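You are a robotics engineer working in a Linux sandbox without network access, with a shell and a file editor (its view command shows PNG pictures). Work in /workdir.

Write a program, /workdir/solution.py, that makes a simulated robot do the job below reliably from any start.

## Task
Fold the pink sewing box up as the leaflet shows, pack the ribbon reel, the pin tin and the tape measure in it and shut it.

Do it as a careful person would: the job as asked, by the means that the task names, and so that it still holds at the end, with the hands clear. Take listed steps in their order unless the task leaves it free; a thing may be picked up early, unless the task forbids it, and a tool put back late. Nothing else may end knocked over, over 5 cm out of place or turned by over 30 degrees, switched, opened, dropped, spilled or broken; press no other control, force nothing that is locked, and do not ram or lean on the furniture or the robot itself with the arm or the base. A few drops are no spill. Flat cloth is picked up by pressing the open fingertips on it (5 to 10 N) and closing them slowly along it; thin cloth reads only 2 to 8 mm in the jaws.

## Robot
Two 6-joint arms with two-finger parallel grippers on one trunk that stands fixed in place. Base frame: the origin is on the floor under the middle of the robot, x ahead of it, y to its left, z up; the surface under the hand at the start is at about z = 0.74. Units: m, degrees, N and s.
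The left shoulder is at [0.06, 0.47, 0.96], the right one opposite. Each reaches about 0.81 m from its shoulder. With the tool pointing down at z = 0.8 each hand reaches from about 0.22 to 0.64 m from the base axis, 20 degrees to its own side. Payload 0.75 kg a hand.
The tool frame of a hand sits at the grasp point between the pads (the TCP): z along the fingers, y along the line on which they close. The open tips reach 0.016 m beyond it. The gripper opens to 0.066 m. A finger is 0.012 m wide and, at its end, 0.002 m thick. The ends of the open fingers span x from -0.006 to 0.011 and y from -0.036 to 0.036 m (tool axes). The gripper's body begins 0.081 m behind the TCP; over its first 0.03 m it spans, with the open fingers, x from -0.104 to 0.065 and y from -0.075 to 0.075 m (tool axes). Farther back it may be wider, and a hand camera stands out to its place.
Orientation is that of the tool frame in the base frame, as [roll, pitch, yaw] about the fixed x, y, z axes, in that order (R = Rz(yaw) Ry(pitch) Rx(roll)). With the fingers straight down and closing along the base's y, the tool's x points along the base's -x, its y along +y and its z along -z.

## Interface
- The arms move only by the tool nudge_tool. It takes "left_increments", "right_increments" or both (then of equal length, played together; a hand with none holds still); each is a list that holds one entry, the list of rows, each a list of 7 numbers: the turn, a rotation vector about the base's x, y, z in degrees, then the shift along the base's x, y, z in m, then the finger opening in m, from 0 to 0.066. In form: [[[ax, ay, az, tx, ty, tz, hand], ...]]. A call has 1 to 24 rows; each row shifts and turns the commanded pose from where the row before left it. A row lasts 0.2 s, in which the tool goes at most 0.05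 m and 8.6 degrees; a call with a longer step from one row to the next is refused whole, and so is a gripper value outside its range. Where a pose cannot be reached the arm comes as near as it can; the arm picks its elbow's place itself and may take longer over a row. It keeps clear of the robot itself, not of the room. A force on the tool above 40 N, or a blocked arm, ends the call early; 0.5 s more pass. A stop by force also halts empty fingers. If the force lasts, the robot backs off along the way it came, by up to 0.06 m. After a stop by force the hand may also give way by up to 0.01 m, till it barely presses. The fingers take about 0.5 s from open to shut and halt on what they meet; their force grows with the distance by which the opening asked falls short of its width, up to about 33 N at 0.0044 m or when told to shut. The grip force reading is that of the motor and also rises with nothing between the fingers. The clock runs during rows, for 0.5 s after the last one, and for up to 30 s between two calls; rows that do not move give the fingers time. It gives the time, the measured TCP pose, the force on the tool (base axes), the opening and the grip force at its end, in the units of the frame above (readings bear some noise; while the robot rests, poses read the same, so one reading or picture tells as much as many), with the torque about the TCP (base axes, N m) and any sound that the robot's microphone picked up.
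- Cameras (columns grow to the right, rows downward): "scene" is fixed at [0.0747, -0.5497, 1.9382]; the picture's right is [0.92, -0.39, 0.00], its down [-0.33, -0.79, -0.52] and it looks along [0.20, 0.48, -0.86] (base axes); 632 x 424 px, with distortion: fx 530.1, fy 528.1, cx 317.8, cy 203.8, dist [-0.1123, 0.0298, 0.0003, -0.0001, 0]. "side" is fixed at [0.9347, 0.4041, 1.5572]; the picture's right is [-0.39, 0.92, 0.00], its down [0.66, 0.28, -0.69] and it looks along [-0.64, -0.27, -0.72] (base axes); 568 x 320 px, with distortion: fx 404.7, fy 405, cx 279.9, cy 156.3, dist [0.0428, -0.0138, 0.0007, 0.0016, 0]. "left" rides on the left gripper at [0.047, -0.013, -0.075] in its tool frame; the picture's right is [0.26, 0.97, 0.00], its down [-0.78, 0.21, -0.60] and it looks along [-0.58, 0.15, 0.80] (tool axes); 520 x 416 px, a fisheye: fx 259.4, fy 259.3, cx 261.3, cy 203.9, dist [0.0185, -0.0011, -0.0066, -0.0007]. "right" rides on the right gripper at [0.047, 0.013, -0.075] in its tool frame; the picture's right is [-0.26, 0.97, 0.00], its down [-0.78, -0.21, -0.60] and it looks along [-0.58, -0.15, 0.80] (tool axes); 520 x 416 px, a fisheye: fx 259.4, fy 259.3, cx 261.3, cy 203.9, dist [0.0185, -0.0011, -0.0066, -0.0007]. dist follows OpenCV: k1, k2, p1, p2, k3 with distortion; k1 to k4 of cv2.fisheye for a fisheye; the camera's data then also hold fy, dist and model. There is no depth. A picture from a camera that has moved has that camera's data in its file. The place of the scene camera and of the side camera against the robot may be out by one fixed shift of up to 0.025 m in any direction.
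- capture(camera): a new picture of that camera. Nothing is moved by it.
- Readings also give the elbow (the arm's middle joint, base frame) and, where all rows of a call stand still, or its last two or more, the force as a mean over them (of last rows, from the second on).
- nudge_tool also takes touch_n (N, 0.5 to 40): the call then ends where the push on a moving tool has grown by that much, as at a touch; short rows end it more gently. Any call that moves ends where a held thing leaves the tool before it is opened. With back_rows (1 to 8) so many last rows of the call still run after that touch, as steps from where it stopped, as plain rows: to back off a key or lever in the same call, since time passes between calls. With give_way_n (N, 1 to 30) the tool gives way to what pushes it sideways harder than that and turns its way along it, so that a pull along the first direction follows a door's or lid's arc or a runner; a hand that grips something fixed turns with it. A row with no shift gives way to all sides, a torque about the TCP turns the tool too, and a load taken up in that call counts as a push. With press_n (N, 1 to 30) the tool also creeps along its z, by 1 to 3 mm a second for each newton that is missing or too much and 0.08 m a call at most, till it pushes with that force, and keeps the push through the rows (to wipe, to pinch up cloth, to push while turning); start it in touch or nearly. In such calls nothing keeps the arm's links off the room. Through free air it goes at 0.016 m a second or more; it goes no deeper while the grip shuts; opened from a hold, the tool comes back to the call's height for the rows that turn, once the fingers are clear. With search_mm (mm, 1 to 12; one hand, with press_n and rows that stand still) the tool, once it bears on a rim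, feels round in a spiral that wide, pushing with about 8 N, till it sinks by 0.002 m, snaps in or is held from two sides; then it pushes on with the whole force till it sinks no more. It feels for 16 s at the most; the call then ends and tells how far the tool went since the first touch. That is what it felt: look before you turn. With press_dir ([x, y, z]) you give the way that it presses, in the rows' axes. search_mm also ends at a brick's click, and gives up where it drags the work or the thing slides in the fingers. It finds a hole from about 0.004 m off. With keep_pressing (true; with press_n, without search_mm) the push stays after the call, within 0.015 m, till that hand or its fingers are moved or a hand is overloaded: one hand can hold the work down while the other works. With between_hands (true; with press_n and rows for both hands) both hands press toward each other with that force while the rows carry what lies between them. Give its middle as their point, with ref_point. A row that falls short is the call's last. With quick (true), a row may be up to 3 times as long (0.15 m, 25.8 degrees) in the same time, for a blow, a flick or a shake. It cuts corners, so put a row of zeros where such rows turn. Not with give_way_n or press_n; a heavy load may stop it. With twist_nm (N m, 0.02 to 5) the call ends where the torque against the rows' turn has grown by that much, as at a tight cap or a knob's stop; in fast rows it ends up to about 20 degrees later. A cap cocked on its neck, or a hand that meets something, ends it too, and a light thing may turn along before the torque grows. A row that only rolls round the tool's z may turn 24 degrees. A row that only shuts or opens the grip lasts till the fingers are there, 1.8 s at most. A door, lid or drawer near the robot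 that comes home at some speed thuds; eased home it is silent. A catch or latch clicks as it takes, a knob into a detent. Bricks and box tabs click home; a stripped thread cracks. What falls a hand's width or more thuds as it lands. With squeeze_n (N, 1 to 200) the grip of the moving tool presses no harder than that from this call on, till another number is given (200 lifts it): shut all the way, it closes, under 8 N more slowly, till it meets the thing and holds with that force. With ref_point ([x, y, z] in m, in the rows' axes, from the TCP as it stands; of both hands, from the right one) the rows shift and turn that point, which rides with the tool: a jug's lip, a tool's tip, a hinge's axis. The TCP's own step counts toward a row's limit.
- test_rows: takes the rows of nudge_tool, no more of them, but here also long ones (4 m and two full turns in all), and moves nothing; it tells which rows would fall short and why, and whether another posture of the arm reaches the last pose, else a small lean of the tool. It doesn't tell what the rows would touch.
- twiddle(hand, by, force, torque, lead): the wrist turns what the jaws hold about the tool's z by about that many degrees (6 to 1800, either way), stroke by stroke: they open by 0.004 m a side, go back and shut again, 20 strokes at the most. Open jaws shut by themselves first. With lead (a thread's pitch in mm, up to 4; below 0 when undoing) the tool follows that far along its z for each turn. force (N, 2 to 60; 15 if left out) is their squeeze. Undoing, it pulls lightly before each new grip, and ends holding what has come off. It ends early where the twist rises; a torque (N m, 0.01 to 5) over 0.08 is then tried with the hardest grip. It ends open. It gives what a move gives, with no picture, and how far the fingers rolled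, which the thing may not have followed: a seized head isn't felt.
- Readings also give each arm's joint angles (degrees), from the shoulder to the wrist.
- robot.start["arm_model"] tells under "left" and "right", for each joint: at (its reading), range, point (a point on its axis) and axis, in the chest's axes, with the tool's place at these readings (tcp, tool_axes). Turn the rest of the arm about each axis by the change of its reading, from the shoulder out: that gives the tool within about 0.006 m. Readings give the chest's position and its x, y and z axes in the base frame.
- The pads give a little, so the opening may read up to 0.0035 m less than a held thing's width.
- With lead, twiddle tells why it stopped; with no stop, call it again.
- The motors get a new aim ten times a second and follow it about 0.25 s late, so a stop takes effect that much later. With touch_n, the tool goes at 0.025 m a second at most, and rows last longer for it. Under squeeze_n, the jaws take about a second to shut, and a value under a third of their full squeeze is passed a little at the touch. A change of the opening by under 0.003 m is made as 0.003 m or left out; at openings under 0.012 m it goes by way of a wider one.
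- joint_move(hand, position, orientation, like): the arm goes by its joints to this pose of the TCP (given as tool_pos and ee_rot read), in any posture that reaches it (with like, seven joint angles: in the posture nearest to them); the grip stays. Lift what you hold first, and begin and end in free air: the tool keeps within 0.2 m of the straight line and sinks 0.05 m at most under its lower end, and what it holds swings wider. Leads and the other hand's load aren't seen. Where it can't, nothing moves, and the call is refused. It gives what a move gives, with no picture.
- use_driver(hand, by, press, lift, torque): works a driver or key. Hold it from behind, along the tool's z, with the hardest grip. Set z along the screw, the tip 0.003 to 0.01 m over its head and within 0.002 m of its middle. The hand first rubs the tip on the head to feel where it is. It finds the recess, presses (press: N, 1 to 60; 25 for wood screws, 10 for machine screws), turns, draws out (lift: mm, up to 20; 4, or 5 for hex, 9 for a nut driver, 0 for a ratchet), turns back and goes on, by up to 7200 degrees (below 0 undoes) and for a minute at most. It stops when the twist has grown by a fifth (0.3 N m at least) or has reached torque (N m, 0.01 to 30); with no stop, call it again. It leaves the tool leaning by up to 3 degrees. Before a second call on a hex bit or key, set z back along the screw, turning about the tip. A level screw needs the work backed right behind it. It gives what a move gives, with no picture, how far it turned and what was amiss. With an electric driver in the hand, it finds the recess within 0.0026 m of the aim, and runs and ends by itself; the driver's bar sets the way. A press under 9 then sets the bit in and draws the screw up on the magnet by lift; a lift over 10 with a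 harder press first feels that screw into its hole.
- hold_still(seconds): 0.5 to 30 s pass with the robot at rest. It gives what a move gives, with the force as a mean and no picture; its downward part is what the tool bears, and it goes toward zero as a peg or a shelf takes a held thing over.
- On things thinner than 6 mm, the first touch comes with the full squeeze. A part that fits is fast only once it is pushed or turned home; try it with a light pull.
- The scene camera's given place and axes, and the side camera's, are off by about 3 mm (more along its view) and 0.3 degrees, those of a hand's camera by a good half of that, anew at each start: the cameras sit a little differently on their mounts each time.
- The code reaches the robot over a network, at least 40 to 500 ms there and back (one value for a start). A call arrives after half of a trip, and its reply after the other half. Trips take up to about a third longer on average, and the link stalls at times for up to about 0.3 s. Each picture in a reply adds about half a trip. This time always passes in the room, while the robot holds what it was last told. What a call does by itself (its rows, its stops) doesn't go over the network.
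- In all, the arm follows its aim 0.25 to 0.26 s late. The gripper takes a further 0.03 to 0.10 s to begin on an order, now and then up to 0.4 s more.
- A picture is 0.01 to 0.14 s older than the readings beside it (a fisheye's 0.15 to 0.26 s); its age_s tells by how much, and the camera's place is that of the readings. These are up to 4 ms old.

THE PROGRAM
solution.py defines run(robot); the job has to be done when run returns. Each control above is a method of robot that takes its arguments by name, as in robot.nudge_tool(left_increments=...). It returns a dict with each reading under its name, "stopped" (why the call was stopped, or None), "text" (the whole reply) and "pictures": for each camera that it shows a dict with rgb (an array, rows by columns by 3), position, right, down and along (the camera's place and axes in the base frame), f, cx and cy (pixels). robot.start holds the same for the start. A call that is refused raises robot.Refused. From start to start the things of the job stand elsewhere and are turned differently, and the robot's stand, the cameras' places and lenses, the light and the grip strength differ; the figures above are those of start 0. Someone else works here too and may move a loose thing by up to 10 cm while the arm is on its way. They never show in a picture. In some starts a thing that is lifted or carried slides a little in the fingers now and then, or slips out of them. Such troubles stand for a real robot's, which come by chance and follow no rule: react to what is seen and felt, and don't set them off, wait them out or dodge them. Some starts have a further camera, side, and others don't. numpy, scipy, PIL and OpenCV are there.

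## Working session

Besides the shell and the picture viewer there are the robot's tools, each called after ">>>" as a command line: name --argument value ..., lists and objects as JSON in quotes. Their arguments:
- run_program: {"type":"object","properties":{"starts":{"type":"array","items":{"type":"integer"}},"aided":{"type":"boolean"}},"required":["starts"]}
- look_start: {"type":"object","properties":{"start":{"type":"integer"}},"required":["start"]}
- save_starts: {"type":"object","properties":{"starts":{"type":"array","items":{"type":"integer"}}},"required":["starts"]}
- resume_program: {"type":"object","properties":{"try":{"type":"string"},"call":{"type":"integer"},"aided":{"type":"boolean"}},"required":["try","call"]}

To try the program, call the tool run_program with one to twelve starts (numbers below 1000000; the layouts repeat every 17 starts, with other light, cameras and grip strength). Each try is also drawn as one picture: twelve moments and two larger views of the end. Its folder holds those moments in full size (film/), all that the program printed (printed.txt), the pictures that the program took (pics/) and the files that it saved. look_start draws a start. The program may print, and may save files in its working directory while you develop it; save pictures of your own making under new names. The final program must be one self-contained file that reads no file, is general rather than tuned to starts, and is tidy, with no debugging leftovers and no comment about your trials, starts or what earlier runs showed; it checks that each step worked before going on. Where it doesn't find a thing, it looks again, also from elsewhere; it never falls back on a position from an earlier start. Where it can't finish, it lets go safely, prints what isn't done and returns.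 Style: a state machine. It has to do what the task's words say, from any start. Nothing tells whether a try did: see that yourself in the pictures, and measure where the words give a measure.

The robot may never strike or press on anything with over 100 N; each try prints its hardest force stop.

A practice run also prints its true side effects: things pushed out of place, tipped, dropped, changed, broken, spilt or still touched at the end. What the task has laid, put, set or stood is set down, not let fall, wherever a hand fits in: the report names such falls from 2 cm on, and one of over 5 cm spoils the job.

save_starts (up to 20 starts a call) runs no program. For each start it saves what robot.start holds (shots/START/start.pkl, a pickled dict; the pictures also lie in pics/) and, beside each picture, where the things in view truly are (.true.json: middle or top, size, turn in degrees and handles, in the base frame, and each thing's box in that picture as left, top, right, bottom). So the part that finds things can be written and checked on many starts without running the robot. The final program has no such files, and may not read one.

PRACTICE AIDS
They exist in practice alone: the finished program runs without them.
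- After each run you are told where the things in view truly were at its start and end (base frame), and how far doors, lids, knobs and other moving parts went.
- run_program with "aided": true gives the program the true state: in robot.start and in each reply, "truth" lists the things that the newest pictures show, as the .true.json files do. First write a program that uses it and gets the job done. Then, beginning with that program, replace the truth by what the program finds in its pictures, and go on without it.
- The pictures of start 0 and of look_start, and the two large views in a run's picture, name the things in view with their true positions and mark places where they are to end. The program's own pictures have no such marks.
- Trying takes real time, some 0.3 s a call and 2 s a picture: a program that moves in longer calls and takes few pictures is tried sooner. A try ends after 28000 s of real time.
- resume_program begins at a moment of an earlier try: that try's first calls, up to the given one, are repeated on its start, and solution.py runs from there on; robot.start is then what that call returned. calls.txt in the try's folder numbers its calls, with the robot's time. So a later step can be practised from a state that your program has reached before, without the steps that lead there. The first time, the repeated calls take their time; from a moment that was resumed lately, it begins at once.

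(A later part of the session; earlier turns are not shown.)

```bash
cd /workdir && cat src/d_job.py
```

```text
# ---------------------------------------------------------------- the steps

EDGE_HAND = {FAR: 'left', NEAR: 'right'}
YAW_LEEWAY = 4.5
EAR_GOAL = {'back ear': 85, 'front ear': 74}
# Where each notion goes in the box, and the azimuth toward which the hand then leans.
BERTHS = {'ribbon reel': (43, -20, 195), 'pin tin': (-34, -25, 185), 'tape measure': (-10, 38, 235)}
CLOSED_FINGERS = np.array([(x * (6 + 21 * min(z / 57, 1)), y * (2 + 24 * min(z / 57, 1)), -z)
                           for z in range(0, 60, 2) for x in (-1, 1) for y in (-1, 0, 1)])


class Job(Bench):
    """Each state of the machine is a method. Card springs back, so creases are folded well past their goal."""

    def __init__(self, robot):
        super().__init__(robot)
        self.tries, self.done = Counter(), set()
        self.goal = self.settled = self.carried = None

    def calibrate(self):
        """Finds the flat blank and looks at it from several poses with both hands."""
        cameras = self.cameras = Cameras(self.rig)
        match, self.box = find_box([cameras.view(name) for name in cameras.fixed], Box((0.42, 0.15, 0)), 0.24, 50)
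        ahead = np.clip(self.box.place[0], 0.38, 0.44) - 0.4
        tour = {'left': [(0.36, 0.30, 0.24, 5, 120, -10), (0.36, 0.24, 0.16, 35, 110, 0),
                         (0.36, 0.18, 0.18, 25, 150, 50), (0.38, 0.28, 0.18, 20, 90, 170)],
                'right': [(0.36, -0.10, 0.22, 20, -120, 0), (0.36, -0.06, 0.14, 35, -115, -55),
                          (0.36, -0.16, 0.16, 35, -100, 30), (0.33, -0.20, 0.26, 10, -130, -10)]}
        aside = np.clip(self.box.place[1] - 0.13, 0, 0.1)
        for number, stops in enumerate(zip(*tour.values())):
            self.rig.move({hand: [dict(p=np.array([x + ahead, y + aside, TABLE + z]), R=WORLD.leaning(*lean), gap=OPEN)]
                           for hand, (x, y, z, *lean) in zip(tour, stops)}, step=0.04, turn=8, still=2)
            if number == 0:
                match, self.box = find_box([cameras.view(name) for name in (*HANDS, *cameras.fixed)], self.box, 0.15, 30)
                if match < 0.4:
                    raise Fault('the flat box was not found')
            for hand in HANDS:
                self.box = cameras.sight(hand, self.box)
        if not cameras.agree():
            raise Fault('the views of the flat box do not agree')
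        self.homes['box'] = self.box.place
        self.park(*HANDS)
        cameras.settle_fixed(self.box)

    def seek(self, names, middle, reach, from_here=False):
        """Looks for things round a place with the right hand, from other places too if it must."""
        missing = list(names)
        tour = [((0, 0), 200), ((0.08, 0.05), 240), ((-0.06, -0.06), 160), ((0, 0), 260), ((0, 0.15), 240), ((0, 0), 130)]
        for stop in [None] * from_here + tour:
            if stop:
                target = np.array([*np.clip(middle[:2] + stop[0], (0.3, -0.45), (0.56, 0.12)), TABLE])
                self.travel({'right': self.vantage('right', target, stop[1] - self.box.place[2], 0.33)})
            view = self.cameras.view('right')
            found = {name: find_thing(name, view, middle, reach) for name in missing}
            self.places.update({name: place for name, place in found.items() if place is not None})
            missing = [name for name in missing if found[name] is None]
            if not missing:
                return
        raise Fault(f'not found: {", ".join(missing)}')

    def survey(self):
        """Finds the notions and the tray that they lie on."""
        self.seek(NOTIONS, np.array([0.43, -0.25]), 0.26)
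        self.seek(['tray'], np.mean([self.places[name] for name in NOTIONS], axis=0), 0.06)
        self.homes['tray'] = self.places['tray']

    def station(self, step, *details):
        """Where both arms can work on the box in a step, and how many mm it needs free in front of its middle.

        The box keeps to the stretch of table where it was found.
        """
        x = self.homes['box'][0]
        if step in ('crease', 'side'):
            nearer, further = (0.04, 0.015) if details == (FAR,) else (0, 0.06)
            return np.array([np.clip(0.375, x - nearer, x + further), 0.125, 10]), 212
        if step in ('ears', 'square', 'kink', 'front', 'knee') and not self.latched:
            return np.array([np.clip(0.385, x - 0.1, max(x + 0.012, 0.36)), 0.135, 3]), 228
        x = np.clip(0.4, x - 0.08, x + 0.04)
        return np.array([x, 0.05, np.interp(x, [0.32, 0.4], [0, 15])]), 160

    def crowding(self, place, front, tray):
        """How far the box would have to give way to the tray."""
        points = footprint('tray', tray)
        for shift in np.arange(0, 0.25, 0.005):
            u, v, _ = np.abs(Box(place + [0, shift, 0]).local(points)).T
            if not ((u < 100) & (v < front) | (u < 155) & (v < front - 55)).any():
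                break
        return np.array([0, shift, 0])

    def drag(self):
        """Drags the tray to its goal under the open fingertips of the right hand."""
        riding = ['tray'] + [name for name in NOTIONS if name not in self.packed]
        self.seek(riding, self.places['tray'], 0.15)
        tray, change = Box(self.places['tray']), (self.goal - self.places['tray']) * [1, 1, 0]

        def pose(v, tilt, turn):
            return tip_at(tray.at(0, v, TRAY_FLOOR / MM), tray.leaning(tilt, tray.toward('right') + turn),
                          0, 6 * (tilt > 0), gap=OPEN)

        options = [(0.05 * abs(v) + 0.1 * tilt + 0.01 * abs(turn), v, tilt, turn)
                   for v in (0, -42, 42, -85, 85) for tilt in (0, 10, 20, 30) for turn in range(-90, 91, 15)]
        way = pose(*self.room('right', skip=['tray']).choose(
            options, lambda *option: [pose(*option), shifted(pose(*option), change + 0.04 * UP)]))
        self.arrive('right', shifted(way, 0.03 * UP))
        self.tow('right', [way, shifted(way, change)])
        self.seek(riding, tray.place + change, 0.15)

    def clear(self):
        """Pushes the shut box off the place where the tray belongs."""
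        way = (self.goal - self.box.place)[1] / MM + 8

        def pose(tilt, v):
            return tip_at(self.box.at(0, v - 98, 15), self.box.leaning(tilt, -90), 0, -6, gap=OPEN)

        tilt, = self.room('right', skip=[*PANELS.keys() - {'base'}, *NOTIONS]).choose(
            [(0.1 * tilt, tilt) for tilt in range(28, 53, 4)], lambda tilt: [pose(tilt, -15), pose(tilt, way)])
        self.arrive('right', pose(tilt, -15))
        self.move('right', pose(tilt, way), pose(tilt, way - 20), step=0.008)
        self.box = self.box.moved([*self.box.at(0, way, 0)[:2], self.box.place[2]])
        self.places = {'tray': self.places['tray']}
        self.look()

    def slide(self):
        """Drags the box to its goal under the open fingertips of the left hand."""
        box, change = self.box, self.goal - self.box.place
        end, lag = box.moved(self.goal), np.clip(0.6 * change[2], -7, 7)  # the box turns less than the fingers
        spots = [(0, 0)] + [spot for spot in ((0, -60), (30, 200), (30, 290))
                            if abs(change[2]) > YAW_LEEWAY and min(box.at(*spot, 0)[0], end.at(*spot, 0)[0]) > 0.27]

        def pose(spot, tilt, turn, part):
            there = box.moved(box.place + part * change)
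            lean = bearing(*(SHOULDER['left'] - box.at(*spot, 0))[:2]) - box.place[2] + turn + part * lag
            return tip_at(there.at(*spot, CARD), there.leaning(tilt, lean), 0, 6 * (tilt > 0), gap=0.06)

        options = [(20 - 100 * length(end.at(*spot, 0) - box.at(*spot, 0)) + 0.1 * tilt + 0.04 * abs(turn), spot, tilt, turn)
                   for spot in spots for tilt in range(0, 46, 5) for turn in range(-60, 61, 15)]
        stance = self.room('left', skip=PANELS.keys() - {'base'}).choose(
            options, lambda *stance: [pose(*stance, part) for part in (0, 1)])
        self.park('right')
        self.arrive('left', shifted(pose(*stance, 0), 0.014 * UP))
        self.glance('left')
        self.tow('left', [pose(*stance, part) for part in np.linspace(0, 1, 5)])
        self.box = end
        self.look()

    def side_edge(self, k, track):
        self.park(EDGE_HAND[k])
        return Edge(self, EDGE_HAND[k], [(141 * k, v * k) for v in (20, 40, 60)], 90 - 90 * k, 16, track,
                    [(name, k) for name in ('side', 'front ear', 'back ear')])

    def crease(self, k):
        """Lifts edge k while the opposite side is held down. That side then stands a little off the table."""
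        width = 232.5
        edge = self.side_edge(k, [(10, 0), (-28, 110)])
        self.hold_down(OTHER[edge.hand], [(-110 * k, edge.stance[0][1])], 0.008, edge.poses, 20)
        edge.land()
        edge.bear_on(8)
        edge.move(*[edge.arc(width, angle, width, 8, step=0.005) for angle in (3, 7, 12)],
                  *[edge.arc(width, angle, width, 8, step=0.008) for angle in (16, 20, 24, 28)], dict(rows=8))
        edge.move(*[edge.arc(width, angle, width, 4, step=0.015) for angle in (22, 15, 8)],
                  edge.at(10, 28, force=SLACK), edge.at(10, 110), brace=0)
        self.lift_off(OTHER[edge.hand])
        self.look({('side', -k): 8})

    def side(self, k):
        """Slips a fingertip under a side and folds it over."""
        width, begin = SIDE_HEIGHT, self.box.angles['side', k]
        edge = self.side_edge(k, [(10, 0), (-45, 38), (-84, 18), (-23, 120)])
        spots = [(-k * u, -k * v) for u, v in ((0, 50), (25, 50), (10, 70), (25, 70), (45, 70))]
        self.hold_down(OTHER[edge.hand], spots, 0.03, edge.poses, 20, [{('side', k): angle} for angle in (90, 120, 150)])
        if begin < 45:
            edge.land()
            edge.move(edge.at(10, 0, force=-2 * UP), edge.at(-5, 0, step=0.003, force=-3 * edge.outward - UP), brace=3.5)
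            edge.move(*[edge.arc(width, *stop, step=0.005) for stop in ((15, 43, 6, 2), (30, 41, 5, 3), (45, 38, 3, 3))])
        else:
            self.arrive(edge.hand, edge.arc(width, begin - 25, 45, 0))
        edge.move(*[edge.arc(width, angle, 36, inward, 4, step=0.007)
                    for angle, inward in ((60, 2), (75, 1), (90, 0), (110, 0), (125, 0), (135, 0))], brace=2)
        for angle in range(141, 160, 3):
            s, z = edge.now()
            if bearing(s + width, z - CARD / 2) > 140 + 0.12 * edge.stance[2]:
                break
            edge.move(edge.arc(width, angle, 38, 0, 6, step=0.004), dict(rows=2))
        self.rig.wait(7)
        edge.move(*[edge.arc(width, angle, 38, 0, step=0.012) for angle in (140, 125, 100, 75, 60)],
                  edge.at(-23, 70), edge.at(-23, 110), brace=0)
        self.lift_off(OTHER[edge.hand])
        self.box = self.box.folded({('front ear', k): -8, ('back ear', k): -8})
        self.look({('side', k): 84})

    def on_ear(self, ear, angle, gap, *lean):
        """Waypoint with the outer fingertip, or both if they are closed, on the back of an ear that stands at the angle."""
        k, end, side = ear[1], np.sign(PANELS[ear][2][1]), PANELS[ear][0]
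        box = self.box.folded({side: self.box.angles[side] - 3 * (angle > 90), ear: angle})
        tool, axes = box.leaning(*lean), box.frame(ear)[1]
        outer = gap / 2 / MM * np.sign(k * tool[:, 1] @ box.axes[:, 0])
        height = np.interp(angle, [50, 90], [20, 30]) if gap else 30
        fingers = CLOSED_FINGERS[outer * CLOSED_FINGERS[:, 1] >= 0] @ tool.T @ axes
        depth = fingers[(k * fingers[:, 0] < 47 - height) & (end * fingers[:, 1] < 17), 2].max()
        return tip_at(box.on(ear, (91.5 + height) * k, 133.2 * end, -depth), tool, outer, gap=gap)

    def ear_stances(self, ear, hand):
        """Gaps and attitudes, with their costs. A flat back ear digs into the back wall unless it is pushed low down."""
        if hand == 'left' and self.box.angles[ear] < 40:
            return [(0.1 * tilt + max(10 - tilt * cos(abs(turn) + 20), 0), 0.06, tilt, 90 - 70 * ear[1] + turn, side - turn)
                    for tilt in range(0, 25, 4) for turn in range(-120, 121, 20) for side in (90, -90)]
        return [(0.1 * abs(tilt - 12) + 0.02 * abs(turn) + 0.01 * abs(roll), 0, tilt, self.box.toward(hand) + turn, roll)
                for tilt in range(0, 51, 5) for turn in range(-60, 61, 15) for roll in (0, 45, -45)]

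    def ears(self, kind):
        """Sweeps the two ears at one end of the box inward."""
        hand, end = ('left', 1) if kind == 'back ear' else ('right', -1)
        furthest = (153 if hand == 'left' else 142) + 4 * (self.tries['ears', kind] > 1)
        if ('ears', kind) not in self.done:
            self.box = self.box.folded({ear: min(self.box.angles[ear], -5) for ear in both(kind)})
        ears = [ear for ear in both(kind) if self.box.angles[ear] < EAR_GOAL[kind]]
        behind = {ear: self.box.angles[ear] - (20 if self.box.angles[ear] > 40 else 25) for ear in ears}
        stances, poses = {}, []
        self.park(hand)
        for ear in ears:
            def sweep(*stance):
                return [self.on_ear(ear, angle, *stance) for angle in (behind[ear], 60, furthest)]

            stances[ear] = self.room(hand, skip=[ear, PANELS[ear][0]]).choose(self.ear_stances(ear, hand), sweep)
            poses += sweep(*stances[ear])
        held = OTHER[hand] in self.busy
        if not held:
            spots = [(u, -end * v) for u, v in ((0, 45), (0, 60), (20, 45), (-20, 45), (0, 30), (-20, 75))]
            self.hold_down(OTHER[hand], spots, 0.04, poses, 18, [dict.fromkeys(ears, angle) for angle in (90, 120, 150)])
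        for ear, stance in stances.items():
            begin = self.box.angles[ear]
            self.arrive(hand, self.on_ear(ear, behind[ear], *stance))
            self.move(hand, *[self.on_ear(ear, angle, *stance) for angle in np.linspace(begin, furthest, 11)], step=0.012)
            self.rig.wait(6)
            back = [self.on_ear(ear, angle, *stance) for angle in np.linspace(furthest, 55, 5)]
            self.move(hand, *back, raised(back[-1], CLEAR))
        if not held:
            self.lift_off(OTHER[hand])
        self.look(dict.fromkeys(ears, 88))

    def square(self, k):
        """Pinches a side that leans out and sets it upright."""
        side = ('side', k)
        begin = self.box.angles[side]

        def pose(v, tilt, flip, angle, back=0, **more):
            return self.box.folded({side: angle}).pinch(side, 116 * k, v, -90 - k * (90 - tilt), flip, back, **more)

        options = [(0.1 * abs(tilt - 15) + 0.02 * abs(v), v, tilt, flip)
                   for v in (0, -30, 30) for tilt in range(0, 36, 5) for flip in (1, -1)]
        grip = self.room('left', skip=[side]).choose(options, lambda *grip: [pose(*grip, a, gap=0.035) for a in (begin, 96)])
        self.arrive('left', pose(*grip, begin, 40, gap=0.035))
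        self.move('left', pose(*grip, begin), step=0.012)
        self.grip_card('left')
        self.move('left', pose(*grip, 96, force=-4 * UP, rows=3), still=3)
        self.move('left', pose(*grip, 88, force=SLACK), dict(gap=0.035, rows=3), pose(*grip, 88, 40))
< truncated lines 257-474 >
...ck']})

    def plan_carry(self, name):
        """The grasp of a notion, the place in the box that it goes to, and the hand's pose there."""
        place, width = self.places[name], NOTIONS[name]
        inside = np.abs(self.box.local(np.array([*place[:2], TABLE]))).max() < 90
        on_tray = np.linalg.norm(footprint('tray', self.places['tray'])[:, :2] - place[:2], axis=1).min() < 0.01
        floor = CARD * MM if inside else TRAY_FLOOR * on_tray
        height = (5 + 0.7 * self.touch['right']) * MM
        others = cKDTree(np.reshape([point[:2] for other in self.packed
                                     for point in footprint(other, self.places[other])], (-1, 2)))
        toward = bearing(*(SHOULDER['right'][:2] - place[:2]))
        round_one = len(THINGS[name][2]) == 1
        leans = toward + np.arange(-90, 91, 30) if round_one else place[2] + np.array([0, 180])

        def grasp(lean, tilt):
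            return dict(p=np.array([*place[:2], TABLE + floor + height]), R=WORLD.leaning(tilt, lean), gap=OPEN)

        def drop(u, v, lean, tilt):
            return dict(p=self.box.at(u, v, CARD) + height * UP, R=self.box.leaning(tilt, lean), gap=width + 0.01)

        def berth(u, v, lean):
            return np.array([*self.box.at(u, v, 0)[:2], self.box.place[2] + lean])

        def fits(*spot):
            """Whether it lies clear there of the other notions and of the way of the wings and the flap."""
            points = footprint(name, berth(*spot))
            u, v, _ = self.box.local(points).T
            return np.abs(u).max() < 78 and -60 < v.min() and v.max() < 82 and others.query(points[:, :2])[0].min() > 0.004

        def poses(lean, tilt, *spot):
            return [shifted(way, rise * UP) for way in (drop(*spot, tilt), grasp(lean, tilt)) for rise in (0, 0.065)]

        spots = [(5 * (owner != name) + 0.15 * np.hypot(du, dv) + 0.04 * abs(turn), u + du, v + dv, facing + turn)
                 for owner, (u, v, facing) in BERTHS.items()
                 for du in (0, -6, 6) for dv in (0, -6, 8) for turn in range(-45, 31, 15)]
        options = [(cost + 0.1 * abs(tilt - 12) + 1 - cos(lean - toward), lean, tilt, *spot)
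                   for cost, *spot in spots if fits(*spot) for tilt in range(0, 37, 4) for lean in leans]
        lean, tilt, *spot = self.room('right', skip=[name, 'tray']).choose(options, poses, 7)
        return grasp(lean, tilt), berth(*spot), drop(*spot, tilt)

    def pack(self, name):
        """Takes a notion and sets it down in the box."""
        width = NOTIONS[name]
        if 'right' in self.busy:
            self.let_go('right')
        self.park('left')
        self.seek([name], self.places[name], 0.14 if self.tries['pack', name] == 1 else 0.4)
        for _ in range(4):
            before = self.places[name]
            self.arrive('right', shifted(self.plan_carry(name)[0], 0.06 * UP))
            self.seek([name], before, 0.13, from_here=True)
            if length((self.places[name] - before)[:2]) < 0.012:
                break
        grasp, berth, drop = self.plan_carry(name)
        if length(self.arms['right'].goal()[0] - grasp['p']) > 0.08:
            self.arrive('right', shifted(grasp, 0.06 * UP))
        self.go('right', shifted(grasp, 0.025 * UP), step=0.015)
        self.move('right', grasp, step=0.006, still=1)
        if self.arms['right'].error()[2] > 0.007:
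            raise Fault(f'the fingers did not get down beside the {name}')
        self.move('right', dict(gap=0), still=2, squeeze_n=22)

        def check_grip():
            if not -0.008 < self.rig.opening('right') - width < 0.008:
                raise Fault(f'the {name} is not in the hand')

        check_grip()
        self.carried = grasp = dict(grasp, gap=0)
        drop = dict(drop, gap=0)
        self.move('right', shifted(grasp, 0.012 * UP, step=0.006), shifted(grasp, 0.035 * UP), step=0.012, laden=True)
        check_grip()
        arm, path = self.arms['right'], []
        postures = np.linspace(*[arm.solve(way['p'] + 0.05 * UP, way['R']) for way in (grasp, drop)], 16)
        for q, place in zip(postures, np.linspace(grasp['p'], drop['p'], 16)):
            place[2] = drop['p'][2] + np.interp(np.abs(self.box.local(place)).max(), [165, 215], [0.066, 0.036])
            path.append(dict(p=place, R=arm.pose(q)[1]))
        self.move('right', *path, laden=True)
        self.carried = drop
        self.go('right', shifted(drop, 0.012 * UP), step=0.015, laden=True)
        self.move('right', shifted(drop, -0.002 * UP, force=-2 * UP), step=0.004, still=2, laden=True)
        check_grip()
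        self.move('right', dict(gap=width + 0.01, force=SLACK), still=2, squeeze_n=200)
        self.carried, self.places[name] = None, berth
        self.lift_off('right')
        self.seek([name], berth, 0.03, from_here=True)
        if length((self.places[name] - berth)[:2]) > 0.02:
            raise Fault(f'the {name} is not in its place')
        self.packed.append(name)

    def athwart(self, out, tilt):
        """Attitude that closes along v, the wrist leaning out toward the lid's side and tilted toward the robot."""
        return about(-self.box.axes[:, 0], out) @ self.box.leaning(tilt, 180)

    def shut(self):
        """The left hand pushes the lid over while the right one bears on the front wall."""
        if 'right' in self.busy:
            self.let_go('right')
        self.look()
        spring, ajar = self.box.angles['lid'], 66
        begin = self.box.angles['back'] + spring

        def push(u, out, tilt, angle, **more):
            back = min(angle - spring, 90)
            box = self.box.folded({'back': back, 'lid': angle - back})
            if angle < 113 - out:
                point = box.on('lid', u, 329, 0) - 0.025 * box.axes @ [0, sin(out - 23), cos(out - 23)]
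            else:
                point = box.on('lid', u, np.interp(angle, [100, 150], [304, 246]), 0)
            return tip_at(point + 0.002 * box.axes[:, 1], self.athwart(out, tilt), 0, 6 * (tilt > 0), gap=0, **more)

        def pushes(*stance):
            return [push(*stance, angle) for angle in (begin - 8, max(begin, 90), max(begin, 120), 90 + ajar)]

        def stop(u, out, tilt):
            point = self.box.at(u, -92.5, 53 + self.touch['right'])
            return tip_at(point, self.athwart(-out, tilt), 0, 6 * (tilt > 0), gap=0)

        options = [(0.2 * abs(out - 42) + 0.05 * abs(tilt - 15) + 0.03 * u, u, out, tilt)
                   for u in (0, 20, 40) for out in (36, 42, 48) for tilt in range(0, 41, 5)]
        stance = self.room('left', skip=LID).choose(options, pushes)
        options = [(0.2 * abs(out - 48) + 0.03 * abs(tilt - 10) - 0.03 * u, u, out, tilt)
                   for u in (0, -20) for out in (44, 48, 52) for tilt in range(0, 41, 5)]
        way = stop(*self.room('right', pushes(*stance)[2:], FRONT + both('front ear')).choose(
            options, lambda *option: [stop(*option)]))
        behind = self.box.axes[:, 1]
        self.arrive('left', shifted(push(*stance, begin - 3), 0.03 * behind))
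        self.arrive('right', shifted(way, 0.012 * UP))
        self.move('right', dict(way, step=0.004), dict(force=-14 * UP, rows=2), still=1)
        self.move('left', *[push(*stance, angle) for angle in np.linspace(begin - 3, 90 + ajar, 24)], step=0.015, still=1)
        if length(self.arms['left'].error()) > 0.01:
            raise Fault('the wings did not go in')
        self.box = self.box.folded({'back': 90, 'lid': ajar})
        self.tuck(stance[2])
        self.box = self.box.folded({'lid': 90, 'flap': 90})
        self.look({'lid': 90})

    def tuck(self, left_tilt):
        """The right hand takes the lid's front corner between its fingers, bends the flap in and presses it home."""
        box, behind, lift = self.box, self.box.axes[:, 1], self.touch['right'] * MM * UP
        ajar = box.angles['lid']

        def on_lid(lid):
            return box.folded({'lid': lid}).on('lid', 0, 307, -0.5) + lift

        def on_flap(lid, flap):
            return box.folded({'lid': lid, 'flap': flap}).on('flap', 0, 354, 0) + lift

        def wide(tilt, lid, **more):
            tool = self.athwart(-16, tilt)
            return tip_at(on_lid(lid), tool, OPEN / 2 / MM * np.sign(tool[:, 1] @ behind), 6 * (tilt > 0), gap=OPEN, **more)

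        def span(tilt, upper, lower, **more):
            tool = self.athwart(-bearing((upper - lower) @ behind, upper[2] - lower[2]), tilt)
            return tip_at((upper + lower) / 2, tool, 0, 6 * (tilt > 0), gap=length(upper - lower), **more)

        def backstop(v, z):
            return tip_at(box.at(0, v, z), self.athwart(22, left_tilt), 0, 6 * (left_tilt > 0))

        tilt, = self.room('right', [self.arms['left'].waypoint()], LID).choose(
            [(0.05 * tilt, tilt) for tilt in range(0, 51, 5)],
            lambda tilt: [shifted(wide(tilt, ajar - 8), -0.05 * behind), wide(tilt, ajar - 8), wide(tilt, ajar + 4)])
        here, ready = self.arms['right'].waypoint(), wide(tilt, ajar - 5)
        self.move('right', dict(force=SLACK, rows=2), shifted(here, -0.05 * here['R'][:, 2]),
                  shifted(ready, 0.02 * UP - 0.05 * behind), shifted(ready, 0.01 * UP), ready,
                  wide(tilt, ajar + 4, step=0.008), still=1)
        self.go('left', shifted(self.arms['left'].waypoint(), 0.025 * UP), backstop(130, 80), backstop(125, 32),
                dict(backstop(101, 32), step=0.008))
        bends = [span(tilt, on_lid(ajar + 4), on_flap(ajar + 4, flap), force=newtons * behind)
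                 for flap, newtons in ((box.angles['flap'], 0), (88, 2), (108, 4))]
        self.rig.move({'right': bends, 'left': [dict(force=-4 * behind, rows=8)]}, step=0.005, turn=4, still=1)
        self.move('right', *[span(tilt, on_lid(lid), on_flap(lid, 108)) for lid in (74, 78, 82.5)], step=0.006, still=1)
        outside = box.at(0, -108, 56) + lift
        self.rig.move({'right': [span(tilt, on_lid(83), outside, force=SLACK, rows=3),
                                 span(tilt, on_lid(90), outside, force=-6 * UP, step=0.004), dict(force=-12 * UP, rows=2)],
                       'left': [dict(force=SLACK, rows=3)]}, still=15)
        self.move('left', backstop(125, 40))
        self.lift_off('right')

    def recover(self):
        """Sets down what is carried, takes both hands off the work and looks at it afresh."""
        carried, self.carried, self.settled = self.carried, None, None
        if carried and self.rig.opening('right') > 0.01:
            self.move('right', *self.route('right', carried)[:2], dict(carried, step=0.008))
        for hand in HANDS:
            self.let_go(hand)
        if ('calibrate',) in self.done:
            self.look(upset=True)


# ---------------------------------------------------------------- the state machine

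MOST_TRIES = {'slide': 20, 'recover': 14, 'kink': 8, 'wrap': 5, 'pack': 6}


def next_step(job):
    """The first step of the leaflet that is still to do, judged by what was last seen; None when all are done."""
    def wanting(state, angle, needed, wished):
        """Whether a crease falls short: of what is needed, or after one try of what is wished."""
        return angle < needed or angle < wished and job.tries[state] < 2

    for state in (('calibrate',), ('survey',)):
        if state not in job.done:
            return state
    angles = job.box.angles
    if not job.latched:
        for k in (NEAR, FAR):
            if ('crease', k) not in job.done:
                return 'crease', k
        for k in (FAR, NEAR):
            if not job.tries['ears', 'back ear'] and wanting(('side', k), angles['side', k], 70, 78):
                return 'side', k
        for kind, goal in EAR_GOAL.items():
            least = min(angles[ear] for ear in both(kind))
            if ('ears', kind) not in job.done or not job.tries['front',] and wanting(('ears', kind), least, 65, goal):
                return 'ears', kind
        for k in (FAR, NEAR):
            if angles['side', k] < 82 and not job.tries['square', k] and not job.tries['front',]:
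                return 'square', k
        if 2 * angles['front'] + angles['top'] + angles['inner'] < 7:
            return ('kink',)
        if angles['top'] + angles['inner'] < 38:
            return ('knee',) if angles['front'] > 28 else ('front',)
        return ('wrap',)
    if angles['back'] + angles['lid'] < 28:
        if wanting(('ears', 'back ear'), min(angles[ear] for ear in both('back ear')), 78, EAR_GOAL['back ear']):
            return 'ears', 'back ear'
        return ('back',)
    if angles['back'] + angles['lid'] < 80:
        for k in (FAR, NEAR):
            if angles['flap'] < 30 and wanting(('wing', k), angles['wing', k], 70, 80):
                return 'wing', k
        if angles['flap'] < 45:
            return ('flap',)
    for name in NOTIONS:
        if name not in job.packed:
            return 'pack', name
    return ('shut',) if angles['back'] + angles['lid'] < 175 else None


def next_state(job):
    """The next step, or first a move of the tray or the box that makes room for it; last, the tray goes back."""
    state = next_step(job)
    if ('survey',) not in job.done:
        return state
    tray, home = job.places['tray'], job.homes['tray']
    if state is None:
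        if length((tray - home)[:2]) < 0.02 or ('drag',) not in job.done:
            return None
        shift = job.crowding(job.box.place, 102, home)
        job.goal = job.box.place + shift if shift.any() else home
        return ('clear',) if shift.any() else ('drag',)
    if job.latched:
        return state
    shift = np.max([job.crowding(*job.station(step), tray) for step in ('side', 'front', 'wrap')], axis=0)
    if shift[1] > 0.032:
        job.goal = tray - shift + [0, 0.01, 0]
        return ('drag',)
    place, front = job.station(*state)
    job.goal = place + job.crowding(place, front, tray)
    miss = job.goal - job.box.place
    leeway = 1.6 if np.array_equal(job.goal, job.settled) else 1
    under_stand = state == ('wrap',) and job.box.cloud()[:, 0].min() < STAND_EDGE + 0.008
    if length(miss[:2]) > 0.014 * leeway or abs(miss[2]) > YAW_LEEWAY * leeway or under_stand:
        job.settled = None
        return ('slide',)
    job.settled = job.goal
    return state


def run(robot):
    job = Job(robot)
    state, stuck = next_state(job), None
    while state is not None:
        job.tries[state] += 1
        if job.tries[state] > MOST_TRIES.get(state[0], 4):
            state, stuck = ('recover',), next_state(job) or state
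        step, *details = state
        try:
            getattr(job, step)(*details)
            job.done.add(state)
            state = next_state(job)
        except Fault as fault:
            print(f'{step}: {fault}')
            state = ('recover',)
        if stuck:
            print('Not finished. This step and those after it are not done:', *stuck)
            return
    print('The box is folded, packed and shut.')
```

```bash
cd /workdir && cat src/a_base.py
```

```text
"""Folds the flat pink sewing box, packs the three notions into it and shuts it.

Places on the box are given in its own frame, in mm: the origin lies on the table under the middle of
the base, u points away from the robot, v toward the lid and z up. All else is in the base frame, in m.
The place of a hand is that of its fingertips. Angles are in degrees, joint angles in radians.
"""
import re
from collections import Counter

import cv2
import numpy as np
from scipy.optimize import least_squares
from scipy.spatial import cKDTree
from scipy.spatial.transform import Rotation

TABLE = 0.74
HANDS = ('left', 'right')
OTHER = {'left': 'right', 'right': 'left'}
UP = np.array([0.0, 0.0, 1.0])
SLACK = np.zeros(3)
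MM = 0.001


class Fault(Exception):
    """A step cannot go on."""


# ---------------------------------------------------------------- geometry

def sin(angle):
    return np.sin(np.radians(angle))


def cos(angle):
    return np.cos(np.radians(angle))


def bearing(x, y):
    return np.degrees(np.arctan2(y, x))


def heading(angle):
    return np.array([cos(angle), sin(angle), 0.0])


def length(vector):
    return float(np.linalg.norm(vector))


def rotation(vector):
    return cv2.Rodrigues(np.asarray(vector, float))[0]


def rotation_vector(matrix):
    return Rotation.from_matrix(matrix).as_rotvec()


def about(axis, angle):
    return rotation(np.radians(angle) * np.asarray(axis, float))


# ---------------------------------------------------------------- the arms

MIRROR = {'left': -1.0, 'right': 1.0}
SHOULDER = {hand: np.array([0.06, -0.47 * MIRROR[hand], 0.96]) for hand in HANDS}
LINK, ELBOW_OFFSET, WRIST_TO_TCP, TCP_TO_TIPS = 0.3, 0.0596, 0.1998, 0.016
STIFFNESS = np.array([94.0, 265.0, 227.0, 60.0, 60.0, 40.0])
OPEN = 0.066


def chain(hand, q):
    """The TCP's place and attitude, the joints' axes, and a point on each axis."""
    side, shoulder = MIRROR[hand], SHOULDER[hand]
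    turret = rotation([0, 0, side * q[0]])
    upper = turret @ rotation([0, q[1], 0])
    fore = upper @ rotation([0, q[2], 0])
    rolled = fore @ rotation([0, 0, side * q[3]])
    tool = rolled @ rotation([0, q[4], 0]) @ rotation([0, 0, side * q[5]])
    elbow = shoulder + upper @ [ELBOW_OFFSET, 0, LINK]
    wrist = elbow + LINK * fore[:, 2]
    axes = np.array([side * UP, turret[:, 1], turret[:, 1], side * fore[:, 2], rolled[:, 1], side * tool[:, 2]])
    return wrist + WRIST_TO_TCP * tool[:, 2], tool, axes, np.array([shoulder, shoulder, elbow, wrist, wrist, wrist])


def joints_for(hand, tcp, tool):
    """Joint angles for a pose of the TCP; None where it is out of reach."""
    wrist = tcp - WRIST_TO_TCP * tool[:, 2] - SHOULDER[hand]
    upper, crook = np.hypot(ELBOW_OFFSET, LINK), np.arctan2(ELBOW_OFFSET, LINK)
    stretch = (wrist @ wrist - upper ** 2 - LINK ** 2) / (2 * upper * LINK)
    if stretch > 1:
        return None
    bend = np.arccos(max(stretch, -1))
    swing = np.arctan2(wrist[1], wrist[0])
    lift = np.arctan2(length(wrist[:2]), wrist[2]) - np.arctan2(LINK * np.sin(bend), upper + LINK * np.cos(bend))
    rest = (rotation([0, 0, swing]) @ rotation([0, lift + bend, 0])).T @ tool
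    side = MIRROR[hand]
    return np.array([side * swing, lift - crook, bend + crook, side * np.arctan2(rest[1, 2], rest[0, 2]),
                     np.arccos(np.clip(rest[2, 2], -1, 1)), side * np.arctan2(rest[2, 1], -rest[2, 0])])


def read_joints(reply, hand):
    """Joint angles of a reply, refined by its tool pose, which is given in finer steps."""
    coarse = np.radians(np.delete(reply[hand + '_joint angles'], 2))
    tool = Rotation.from_euler('xyz', reply[hand + '_ee_rot'], degrees=True).as_matrix()
    fine = joints_for(hand, np.array(reply[hand + '_tool_pos']), tool)
    return coarse if fine is None or np.abs(fine - coarse).max() > 0.01 else fine


def lead(hand, q, sense, force=SLACK):
    """How far the command must lie beyond q to make up for friction and sag and to push with force."""
    tcp, tool, axes, points = chain(hand, q)
    shoulder, elbow, wrist = points[1:4]
    masses = (((shoulder + elbow) / 2, 0.8, 1), ((elbow + wrist) / 2, 1.2, 2), (wrist + 0.08 * tool[:, 2], 1.0, 5))
    load = sum(-9.81 * kg * np.cross(axes, at - points)[:, 2] * (np.arange(6) <= last) for at, kg, last in masses)
    play = np.radians([0.12, 0.45 + 0.078 * abs(load[1]), 0.42, 0.16, 0.24, 0.18])
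    sag = np.radians([0, -0.148, -0.08, -0.3, -0.25, 0]) * load
    return play * sense + sag + np.cross(axes, tcp - points) @ force / STIFFNESS


class Arm:
    """What one arm was told and where it is.

    A waypoint is a dict that may hold p and R (place and attitude), gap, force (the push to exert),
    step (the most to go in a row), rows (the fewest to take), joints (go straight in joint space)
    and afresh (work against friction from where the arm is, not from where it was sent).
    """

    def __init__(self, hand, reply):
        self.hand = hand
        self.offset = np.zeros(6)
        self.sense = np.zeros(6)
        self.bias = (np.zeros(3), np.eye(3))
        self.force = SLACK
        self.q = read_joints(reply, hand)
        self.aim = self.q
        self.command = chain(hand, self.q)[:2]
        self.gap = float(np.clip(reply[hand + '_opening'], 0, OPEN))

    def pose(self, q=None):
        tcp, tool = chain(self.hand, (self.q if q is None else q) + self.offset)[:2]
        return tcp + TCP_TO_TIPS * tool[:, 2], tool

    def goal(self):
        return self.pose(self.aim)

    def error(self):
        return self.pose()[0] - self.goal()[0]

    def waypoint(self):
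        place, tool = self.goal()
        return dict(p=place, R=tool, gap=self.gap)

    def solve(self, place, tool):
        q = joints_for(self.hand, place - TCP_TO_TIPS * tool[:, 2], tool)
        if q is None:
            raise Fault(f'a pose is out of reach of the {self.hand} arm')
        return q - self.offset

    def learn_bias(self):
        """In free air, whatever lies between the command and the arm's place is a bias of the command."""
        tcp, tool = chain(self.hand, self.q + lead(self.hand, self.q, self.sense))[:2]
        self.bias = (self.command[0] - tcp, tool.T @ self.command[1])

    def plan(self, ways, step, turn):
        """Rows for nudge_tool, each with the state of the arm after it and the number of its waypoint."""
        (place, tool), force, gap = self.goal(), self.force, self.gap
        aim, sense, command = self.aim, self.sense, self.command
        resting = self.q if not force.any() or ways[0].get('afresh') else self.aim
        plan = []
        for index, way in enumerate(ways):
            place2, tool2 = way.get('p', place), way.get('R', tool)
            force2, gap2 = way.get('force', force), min(way.get('gap', gap), OPEN)
            if place2[2] < min(TABLE - 0.008 + abs(tool2[2, 1]) * gap2 / 2 + abs(tool2[2, 0]) * 0.006, place[2] - MM):
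                raise Fault('a pose lies below the table top')
            spin, begin, end = rotation_vector(tool2 @ tool.T), aim, self.solve(place2, tool2)
            angle = np.degrees(max(length(spin), 0.6 * np.abs(end - begin).max()))
            need = max(length(place2 - place) / way.get('step', step), angle / turn)
            count = max(way.get('rows', 1), int(np.ceil(need - 1e-6)))
            for part in np.arange(1, count + 1) / count:
                if way.get('joints'):
                    aim = begin + part * (end - begin)
                else:
                    aim = self.solve(place + part * (place2 - place), rotation(part * spin) @ tool)
                moving = np.abs(aim - resting) > np.radians(0.04)
                sense, resting = np.where(moving, np.sign(aim - resting), sense), np.where(moving, aim, resting)
                tcp, axes = chain(self.hand, aim + lead(self.hand, aim, sense, force + part * (force2 - force)))[:2]
                before, command = command, (tcp + self.bias[0], axes @ self.bias[1])
                change = np.r_[np.degrees(rotation_vector(command[1] @ before[1].T)), command[0] - before[0]]
                pieces = int(max(length(change[:3]) / 8.5, length(change[3:]) / 0.049)) + 1
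                row = (change / pieces).tolist() + [float(np.clip(gap + part * (gap2 - gap), 0, OPEN))]
                plan += [(row, (aim, sense, force + part * (force2 - force), command), index)] * pieces
            place, tool, force, gap = place2, tool2, force2, gap2
        return plan


class Rig:
    """Moves both arms through waypoints."""

    def __init__(self, robot):
        self.robot, self.reply = robot, robot.start
        self.arms = {hand: Arm(hand, robot.start) for hand in HANDS}
        self.clicks = 0

    def opening(self, hand):
        return self.reply[hand + '_opening']

    def wait(self, seconds):
        self.note(self.robot.hold_still(seconds=seconds))

    def note(self, reply):
        self.reply = reply
        self.clicks += reply['text'].count('click')
        for hand, arm in self.arms.items():
            arm.q = read_joints(reply, hand)

    def move(self, ways, step=0.025, turn=6, still=0, laden=False, **options):
        """Plays the waypoints of one or both hands, then so many rows that stand still."""
        plans = {hand: self.arms[hand].plan(ways[hand], step, turn) for hand in ways}
        count = max(len(plan) for plan in plans.values()) + still
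        for plan in plans.values():
            plan += [([0.0] * 6 + plan[-1][0][6:], *plan[-1][1:])] * (count - len(plan))
        for first in range(0, count, 24):
            parts = {hand: plan[first:first + 24] for hand, plan in plans.items()}
            rows = {hand + '_increments': [[entry[0] for entry in part]] for hand, part in parts.items()}
            before = {hand: arm.q for hand, arm in self.arms.items()}
            try:
                self.note(self.robot.nudge_tool(**rows, **options))
            except self.robot.Refused as refusal:
                raise Fault(f'a move was refused: {refusal}') from refusal
            for hand, part in parts.items():
                arm = self.arms[hand]
                arm.gap, (arm.aim, arm.sense, arm.force, arm.command) = part[-1][0][6], part[-1][1]
            stopped = self.reply['stopped']
            if not stopped:
                continue
            for hand, arm in self.arms.items():
                arm.command = chain(hand, arm.q if hand in plans else before[hand])[:2]
                if hand in plans:
                    arm.aim, arm.gap = arm.q, float(np.clip(self.opening(hand), 0, OPEN))
            # Card that springs off the fingers is reported as a lost load; the move then simply goes on.
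            row = re.search(r'stopped in row (\d+)', self.reply['text'])
            if laden or 'left the tool' not in self.reply['text'] or not row:
                raise Fault(stopped)
            row = min(first + int(row[1]), count) - 1
            rest = {hand: ways[hand][plans[hand][row][2]:] if hand in ways else [{}] for hand in HANDS}
            self.move(rest, step, turn, still, **options)
            return

    def go(self, ways, **options):
        """A move through free air that ends by taking out what error is left."""
        self.move(ways, still=1, **options)
        for _ in range(2):
            errors = {hand: length(self.arms[hand].error()) for hand in ways}
            if max(errors.values()) > 0.025:
                raise Fault('an arm did not get where it was sent')
            for hand in ways:
                self.arms[hand].learn_bias()
            if max(errors.values()) <= 0.0012:
                return
            self.move({hand: [{}] for hand in ways if errors[hand] > 0.0012}, still=1, **options)


# ---------------------------------------------------------------- the box

def mirrored(half):
    return half + [(-u, v) for u, v in half[::-1]]


# name: parent, a point on its crease, the way it leaves the crease, its outline on the flat blank
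PANELS = {
    'base': (None, (0, 0), (0, 0), mirrored([(91.5, -96.5), (91.5, 96.5)])),
    'front': ('base', (0, -96.5), (0, -1), mirrored([(93, -145.7), (93, -96.5)])),
    'top': ('front', (0, -145.7), (0, -1), mirrored([(89.5, -152.4), (89.5, -145.7)])),
    'inner': ('top', (0, -152.4), (0, -1), mirrored([(86.8, -200.5), (89.3, -152.4)])),
    'back': ('base', (0, 96.5), (0, 1), mirrored([(93, 96.5), (93, 146.2)])),
    'lid': ('back', (0, 146.2), (0, 1), mirrored([(86, 146.2), (86, 329)])),
    'flap': ('lid', (0, 329), (0, 1), mirrored([(81, 329), (70, 370.5)])),
}
PAIRS = {
    'side': ('base', (91.5, 0), (1, 0), [(91.5, -93.2), (141, -93.2), (141, 93.2), (91.5, 93.2)]),
    'front ear': ('side', (0, -93.2), (0, -1),
                  [(95, -152.6), (129.5, -152.6), (139.4, -133), (139.4, -93.2), (95, -93.2)]),
    'back ear': ('side', (0, 93.2), (0, 1), [(94, 93.2), (139, 93.2), (139, 130), (129, 150), (94, 150)]),
    'wing': ('lid', (86, 0), (1, 0),
             [(86, 150), (90, 151), (104, 160), (113, 170), (121, 183), (126.5, 197), (126.5, 307), (86, 323.5)]),
}
FAR, NEAR = 1, -1
PANELS.update({
    (name, k): ((parent, k) if parent in PAIRS else parent, (k * at[0], at[1]), (k * way[0], way[1]),
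                [(k * u, v) for u, v in outline[::k]])
    for k in (FAR, NEAR) for name, (parent, at, way, outline) in PAIRS.items()})
CARD = 3.0


def both(name):
    return [(name, FAR), (name, NEAR)]


FRONT = ['front', 'top', 'inner']
LID = ['back', 'lid', 'flap'] + both('wing')


def lineage(name):
    """The creases that move a panel."""
    return [] if name == 'base' else [name] + lineage(PANELS[name][0])


def filled(outline, spacing=7):
    corners = np.array(outline, np.float32)
    ticks = [np.linspace(a, b, int((b - a) / spacing) + 2) for a, b in zip(corners.min(0), corners.max(0))]
    return np.array([(u, v, CARD / 2) for u in ticks[0] for v in ticks[1]
                     if cv2.pointPolygonTest(corners, (float(u), float(v)), True) > -1])


SURFACE = {name: filled(panel[3]) for name, panel in PANELS.items()}


class Box:
    """Where the box lies (x, y, yaw) and how far each crease is folded."""

    def __init__(self, place, angles=None):
        self.place = np.array(place, float)
        self.angles = {**dict.fromkeys(PANELS, 0.0), **(angles or {})}
        self.origin, self.axes = np.array([*self.place[:2], TABLE]), about(UP, self.place[2])

    def folded(self, angles):
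        return Box(self.place, {**self.angles, **angles})

    def moved(self, place):
        return Box(place, self.angles)

    def at(self, u, v, z):
        return self.origin + self.axes @ [u, v, z] * MM

    def local(self, point):
        return (point - self.origin) @ self.axes / MM

    def frame(self, name):
        """Origin and axes that take the flat blank's coordinates to where this panel is."""
        parent, at, way, _ = PANELS[name]
        if parent is None:
            return self.origin, self.axes
        origin, axes = self.frame(parent)
        fold, pivot = about([way[1], -way[0], 0], self.angles[name]), np.array([*at, CARD / 2]) * MM
        return origin + axes @ (pivot - fold @ pivot), axes @ fold

    def on(self, name, u, v, z=CARD / 2):
        origin, axes = self.frame(name)
        return origin + axes @ [u, v, z] * MM

    def cloud(self, skip=()):
        frames = {name: self.frame(name) for name in PANELS if name not in skip}
        return np.vstack([origin + SURFACE[name] @ axes.T * MM for name, (origin, axes) in frames.items()])

    def toward(self, hand):
        """Azimuth of that hand's shoulder."""
        return bearing(*self.local(SHOULDER[hand])[:2])

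    def leaning(self, tilt, azimuth, roll=0):
        """Attitude of a hand whose wrist leans toward the azimuth; with no roll its camera is on that side."""
        return self.axes @ about(UP, azimuth) @ about([0, 1, 0], tilt) @ about(UP, roll) @ np.diag([1.0, -1, -1])

    def pinch(self, name, u, v, azimuth, flip, back=0, **more):
        """Waypoint with the fingers on both faces of a panel, pointing along the azimuth on the blank."""
        ahead, closing = heading(azimuth), flip * UP
        tool = self.frame(name)[1] @ np.column_stack([np.cross(closing, ahead), closing, ahead])
        return dict(p=self.on(name, u, v) - back * MM * tool[:, 2], R=tool, **more)


# ---------------------------------------------------------------- room for the hands

def cage(*spans):
    """Points along the edges of a block."""
    grid = np.stack(np.meshgrid(*[np.linspace(a, b, max(2, int((b - a) / 14) + 1)) for a, b in spans]), -1)
    grid = grid.reshape(-1, 3)
    return grid[sum(np.isin(grid[:, axis], span) for axis, span in enumerate(spans)) > 1]


# The gripper in mm: along the tool's x, along its y, and back from the fingertips.
BODY = np.vstack([cage((-35, 30), (-76, 76), (88, 125)), cage((-112, -35), (-24, 24), (112, 160)),
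                  cage((30, 65), (-25, 25), (85, 125)), cage((-32, 32), (-32, 32), (125, 250))])
FINGER = np.array([(x * (6 + 21 * min(z / 57, 1)), y * (2 + 24 * min(z / 57, 1)), z)
                   for z in range(0, 90, 12) for x in (-1, 0, 1) for y in (0, 1)])
STAND_EDGE, STAND_TOP = 0.175, 0.833


def hand_cloud(way):
    finger = FINGER + [0, way['gap'] / 2 / MM, 0]
    return way['p'] + np.vstack([BODY, finger, finger * [1, -1, 1]]) * [MM, MM, -MM] @ way['R'].T


def tip_at(point, tool, y=0, x=0, **more):
    """Waypoint that puts the spot (x, y), in mm across the fingertips, on the point."""
    return dict(p=point - tool @ [x, y, 0] * MM, R=tool, **more)


def shifted(way, shift, **more):
    return dict(way, p=way['p'] + shift, **more)


def raised(way, height, **more):
    return shifted(way, max(0, height - way['p'][2]) * UP, **more)


class Room:
    """Tells by how much (in mm, or as if) a pose of one hand keeps off things and off its arm's limits."""

    def __init__(self, arm, things, other_hand, leaflet):
        self.arm, self.leaflet = arm, leaflet
        self.things = cKDTree(np.reshape(things, (-1, 3)))
        self.other = cKDTree(np.reshape([hand_cloud(way) for way in other_hand], (-1, 3)))

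    def ahead(self, cloud):
        return (self.leaflet + sin(15) * (cloud[:, 2] - TABLE) - cloud[:, 0]) / MM

    def shyness(self, way):
        """A cost for coming near the leaflet, which may stand askew."""
        cloud = hand_cloud(way)
        return 3 - (self.ahead(cloud) - 300 * np.clip(0.06 - cloud[:, 1], 0, 0.17)).min() / 20

    def margins(self, way):
        hand, place, tool = self.arm.hand, way['p'], way['R']
        q = joints_for(hand, place - TCP_TO_TIPS * tool[:, 2], tool)
        if q is None:
            return {'reach': -99}
        shoulder, elbow, wrist = chain(hand, q)[3][1:4]
        q, cloud = np.degrees(q - self.arm.offset), hand_cloud(way)

        def distance(tree, points):
            return tree.query(points, distance_upper_bound=0.07)[0].min() / MM

        reach = 572 - length(wrist - shoulder) / MM
        return {'reach': max(reach, reach / 4), 'shoulder': 4 * (65 - q[1]), 'elbow': 3 * (167 - q[2]),
                'straight': 2 * (q[4] - 12), 'wrist': 2 * (122 - q[4]), 'roll': 170 - max(abs(q[3]), abs(q[5])),
                'table': (cloud[:len(BODY), 2].min() - TABLE) / MM - 4, 'leaflet': self.ahead(cloud).min(),
                'stand': np.maximum(cloud[:, 0] - STAND_EDGE, cloud[:, 2] - STAND_TOP).min() / MM,
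                'hand': distance(self.other, cloud) - 14, 'things': distance(self.things, cloud) - 4,
                'forearm': distance(self.things, np.linspace(elbow, wrist, 10)) - 45}

    def choose(self, options, poses, enough=10):
        """Of options (cost, *arguments), the arguments whose poses leave the most room for their cost."""
        best, room, chosen, known = -np.inf, -np.inf, None, {}
        for cost, *arguments in sorted(options, key=lambda option: option[0]):
            if enough - cost <= best:
                break
            least, shyness = enough, 0
            for way in poses(*arguments):
                key = (way['p'].tobytes(), way['R'].tobytes(), way['gap'])
                if key not in known:
                    known[key] = min(self.margins(way).values()), self.shyness(way)
                least, shyness = min(least, known[key][0]), max(shyness, known[key][1])
                if least - shyness - cost <= best or least < -4:
                    break
            else:
                best, room, chosen = least - shyness - cost, least, arguments
        if room < -4:
            raise Fault(f'the {self.arm.hand} hand has no room')
        return chosen

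    def lifted(self, way, height):
        """The waypoint raised to the height, or as far as the arm reaches."""
        while height > way['p'][2] and self.margins(raised(way, height))['reach'] < -5:
            height -= 0.01
        return raised(way, height)

    def route(self, way, lowest):
        """Up, across at the least height that is clear, and down to the waypoint."""
        arm, here, routes = self.arm, self.arm.waypoint(), []
        gap = max(way['gap'], arm.gap)
        for height in np.arange(lowest, 1.09, 0.04):
            ends = [dict(self.lifted(here, height), force=SLACK), dict(self.lifted(way, height), joints=True)]
            least = min(15, *[self.margins(end).get(key, -99) + 5 for end in ends for key in ('roll', 'elbow', 'wrist')])
            for q in np.linspace(*[arm.solve(end['p'], end['R']) for end in ends], 9)[1:-1]:
                margins = self.margins(dict(zip('pR', arm.pose(q)), gap=gap))
                least = min(least, *[margins[key] for key in ('table', 'leaflet', 'stand', 'hand', 'things', 'forearm')])
            routes.append((least, ends + [way]))
            if least >= 15:
                break
        return max(routes, key=lambda route: route[0])[1]
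```

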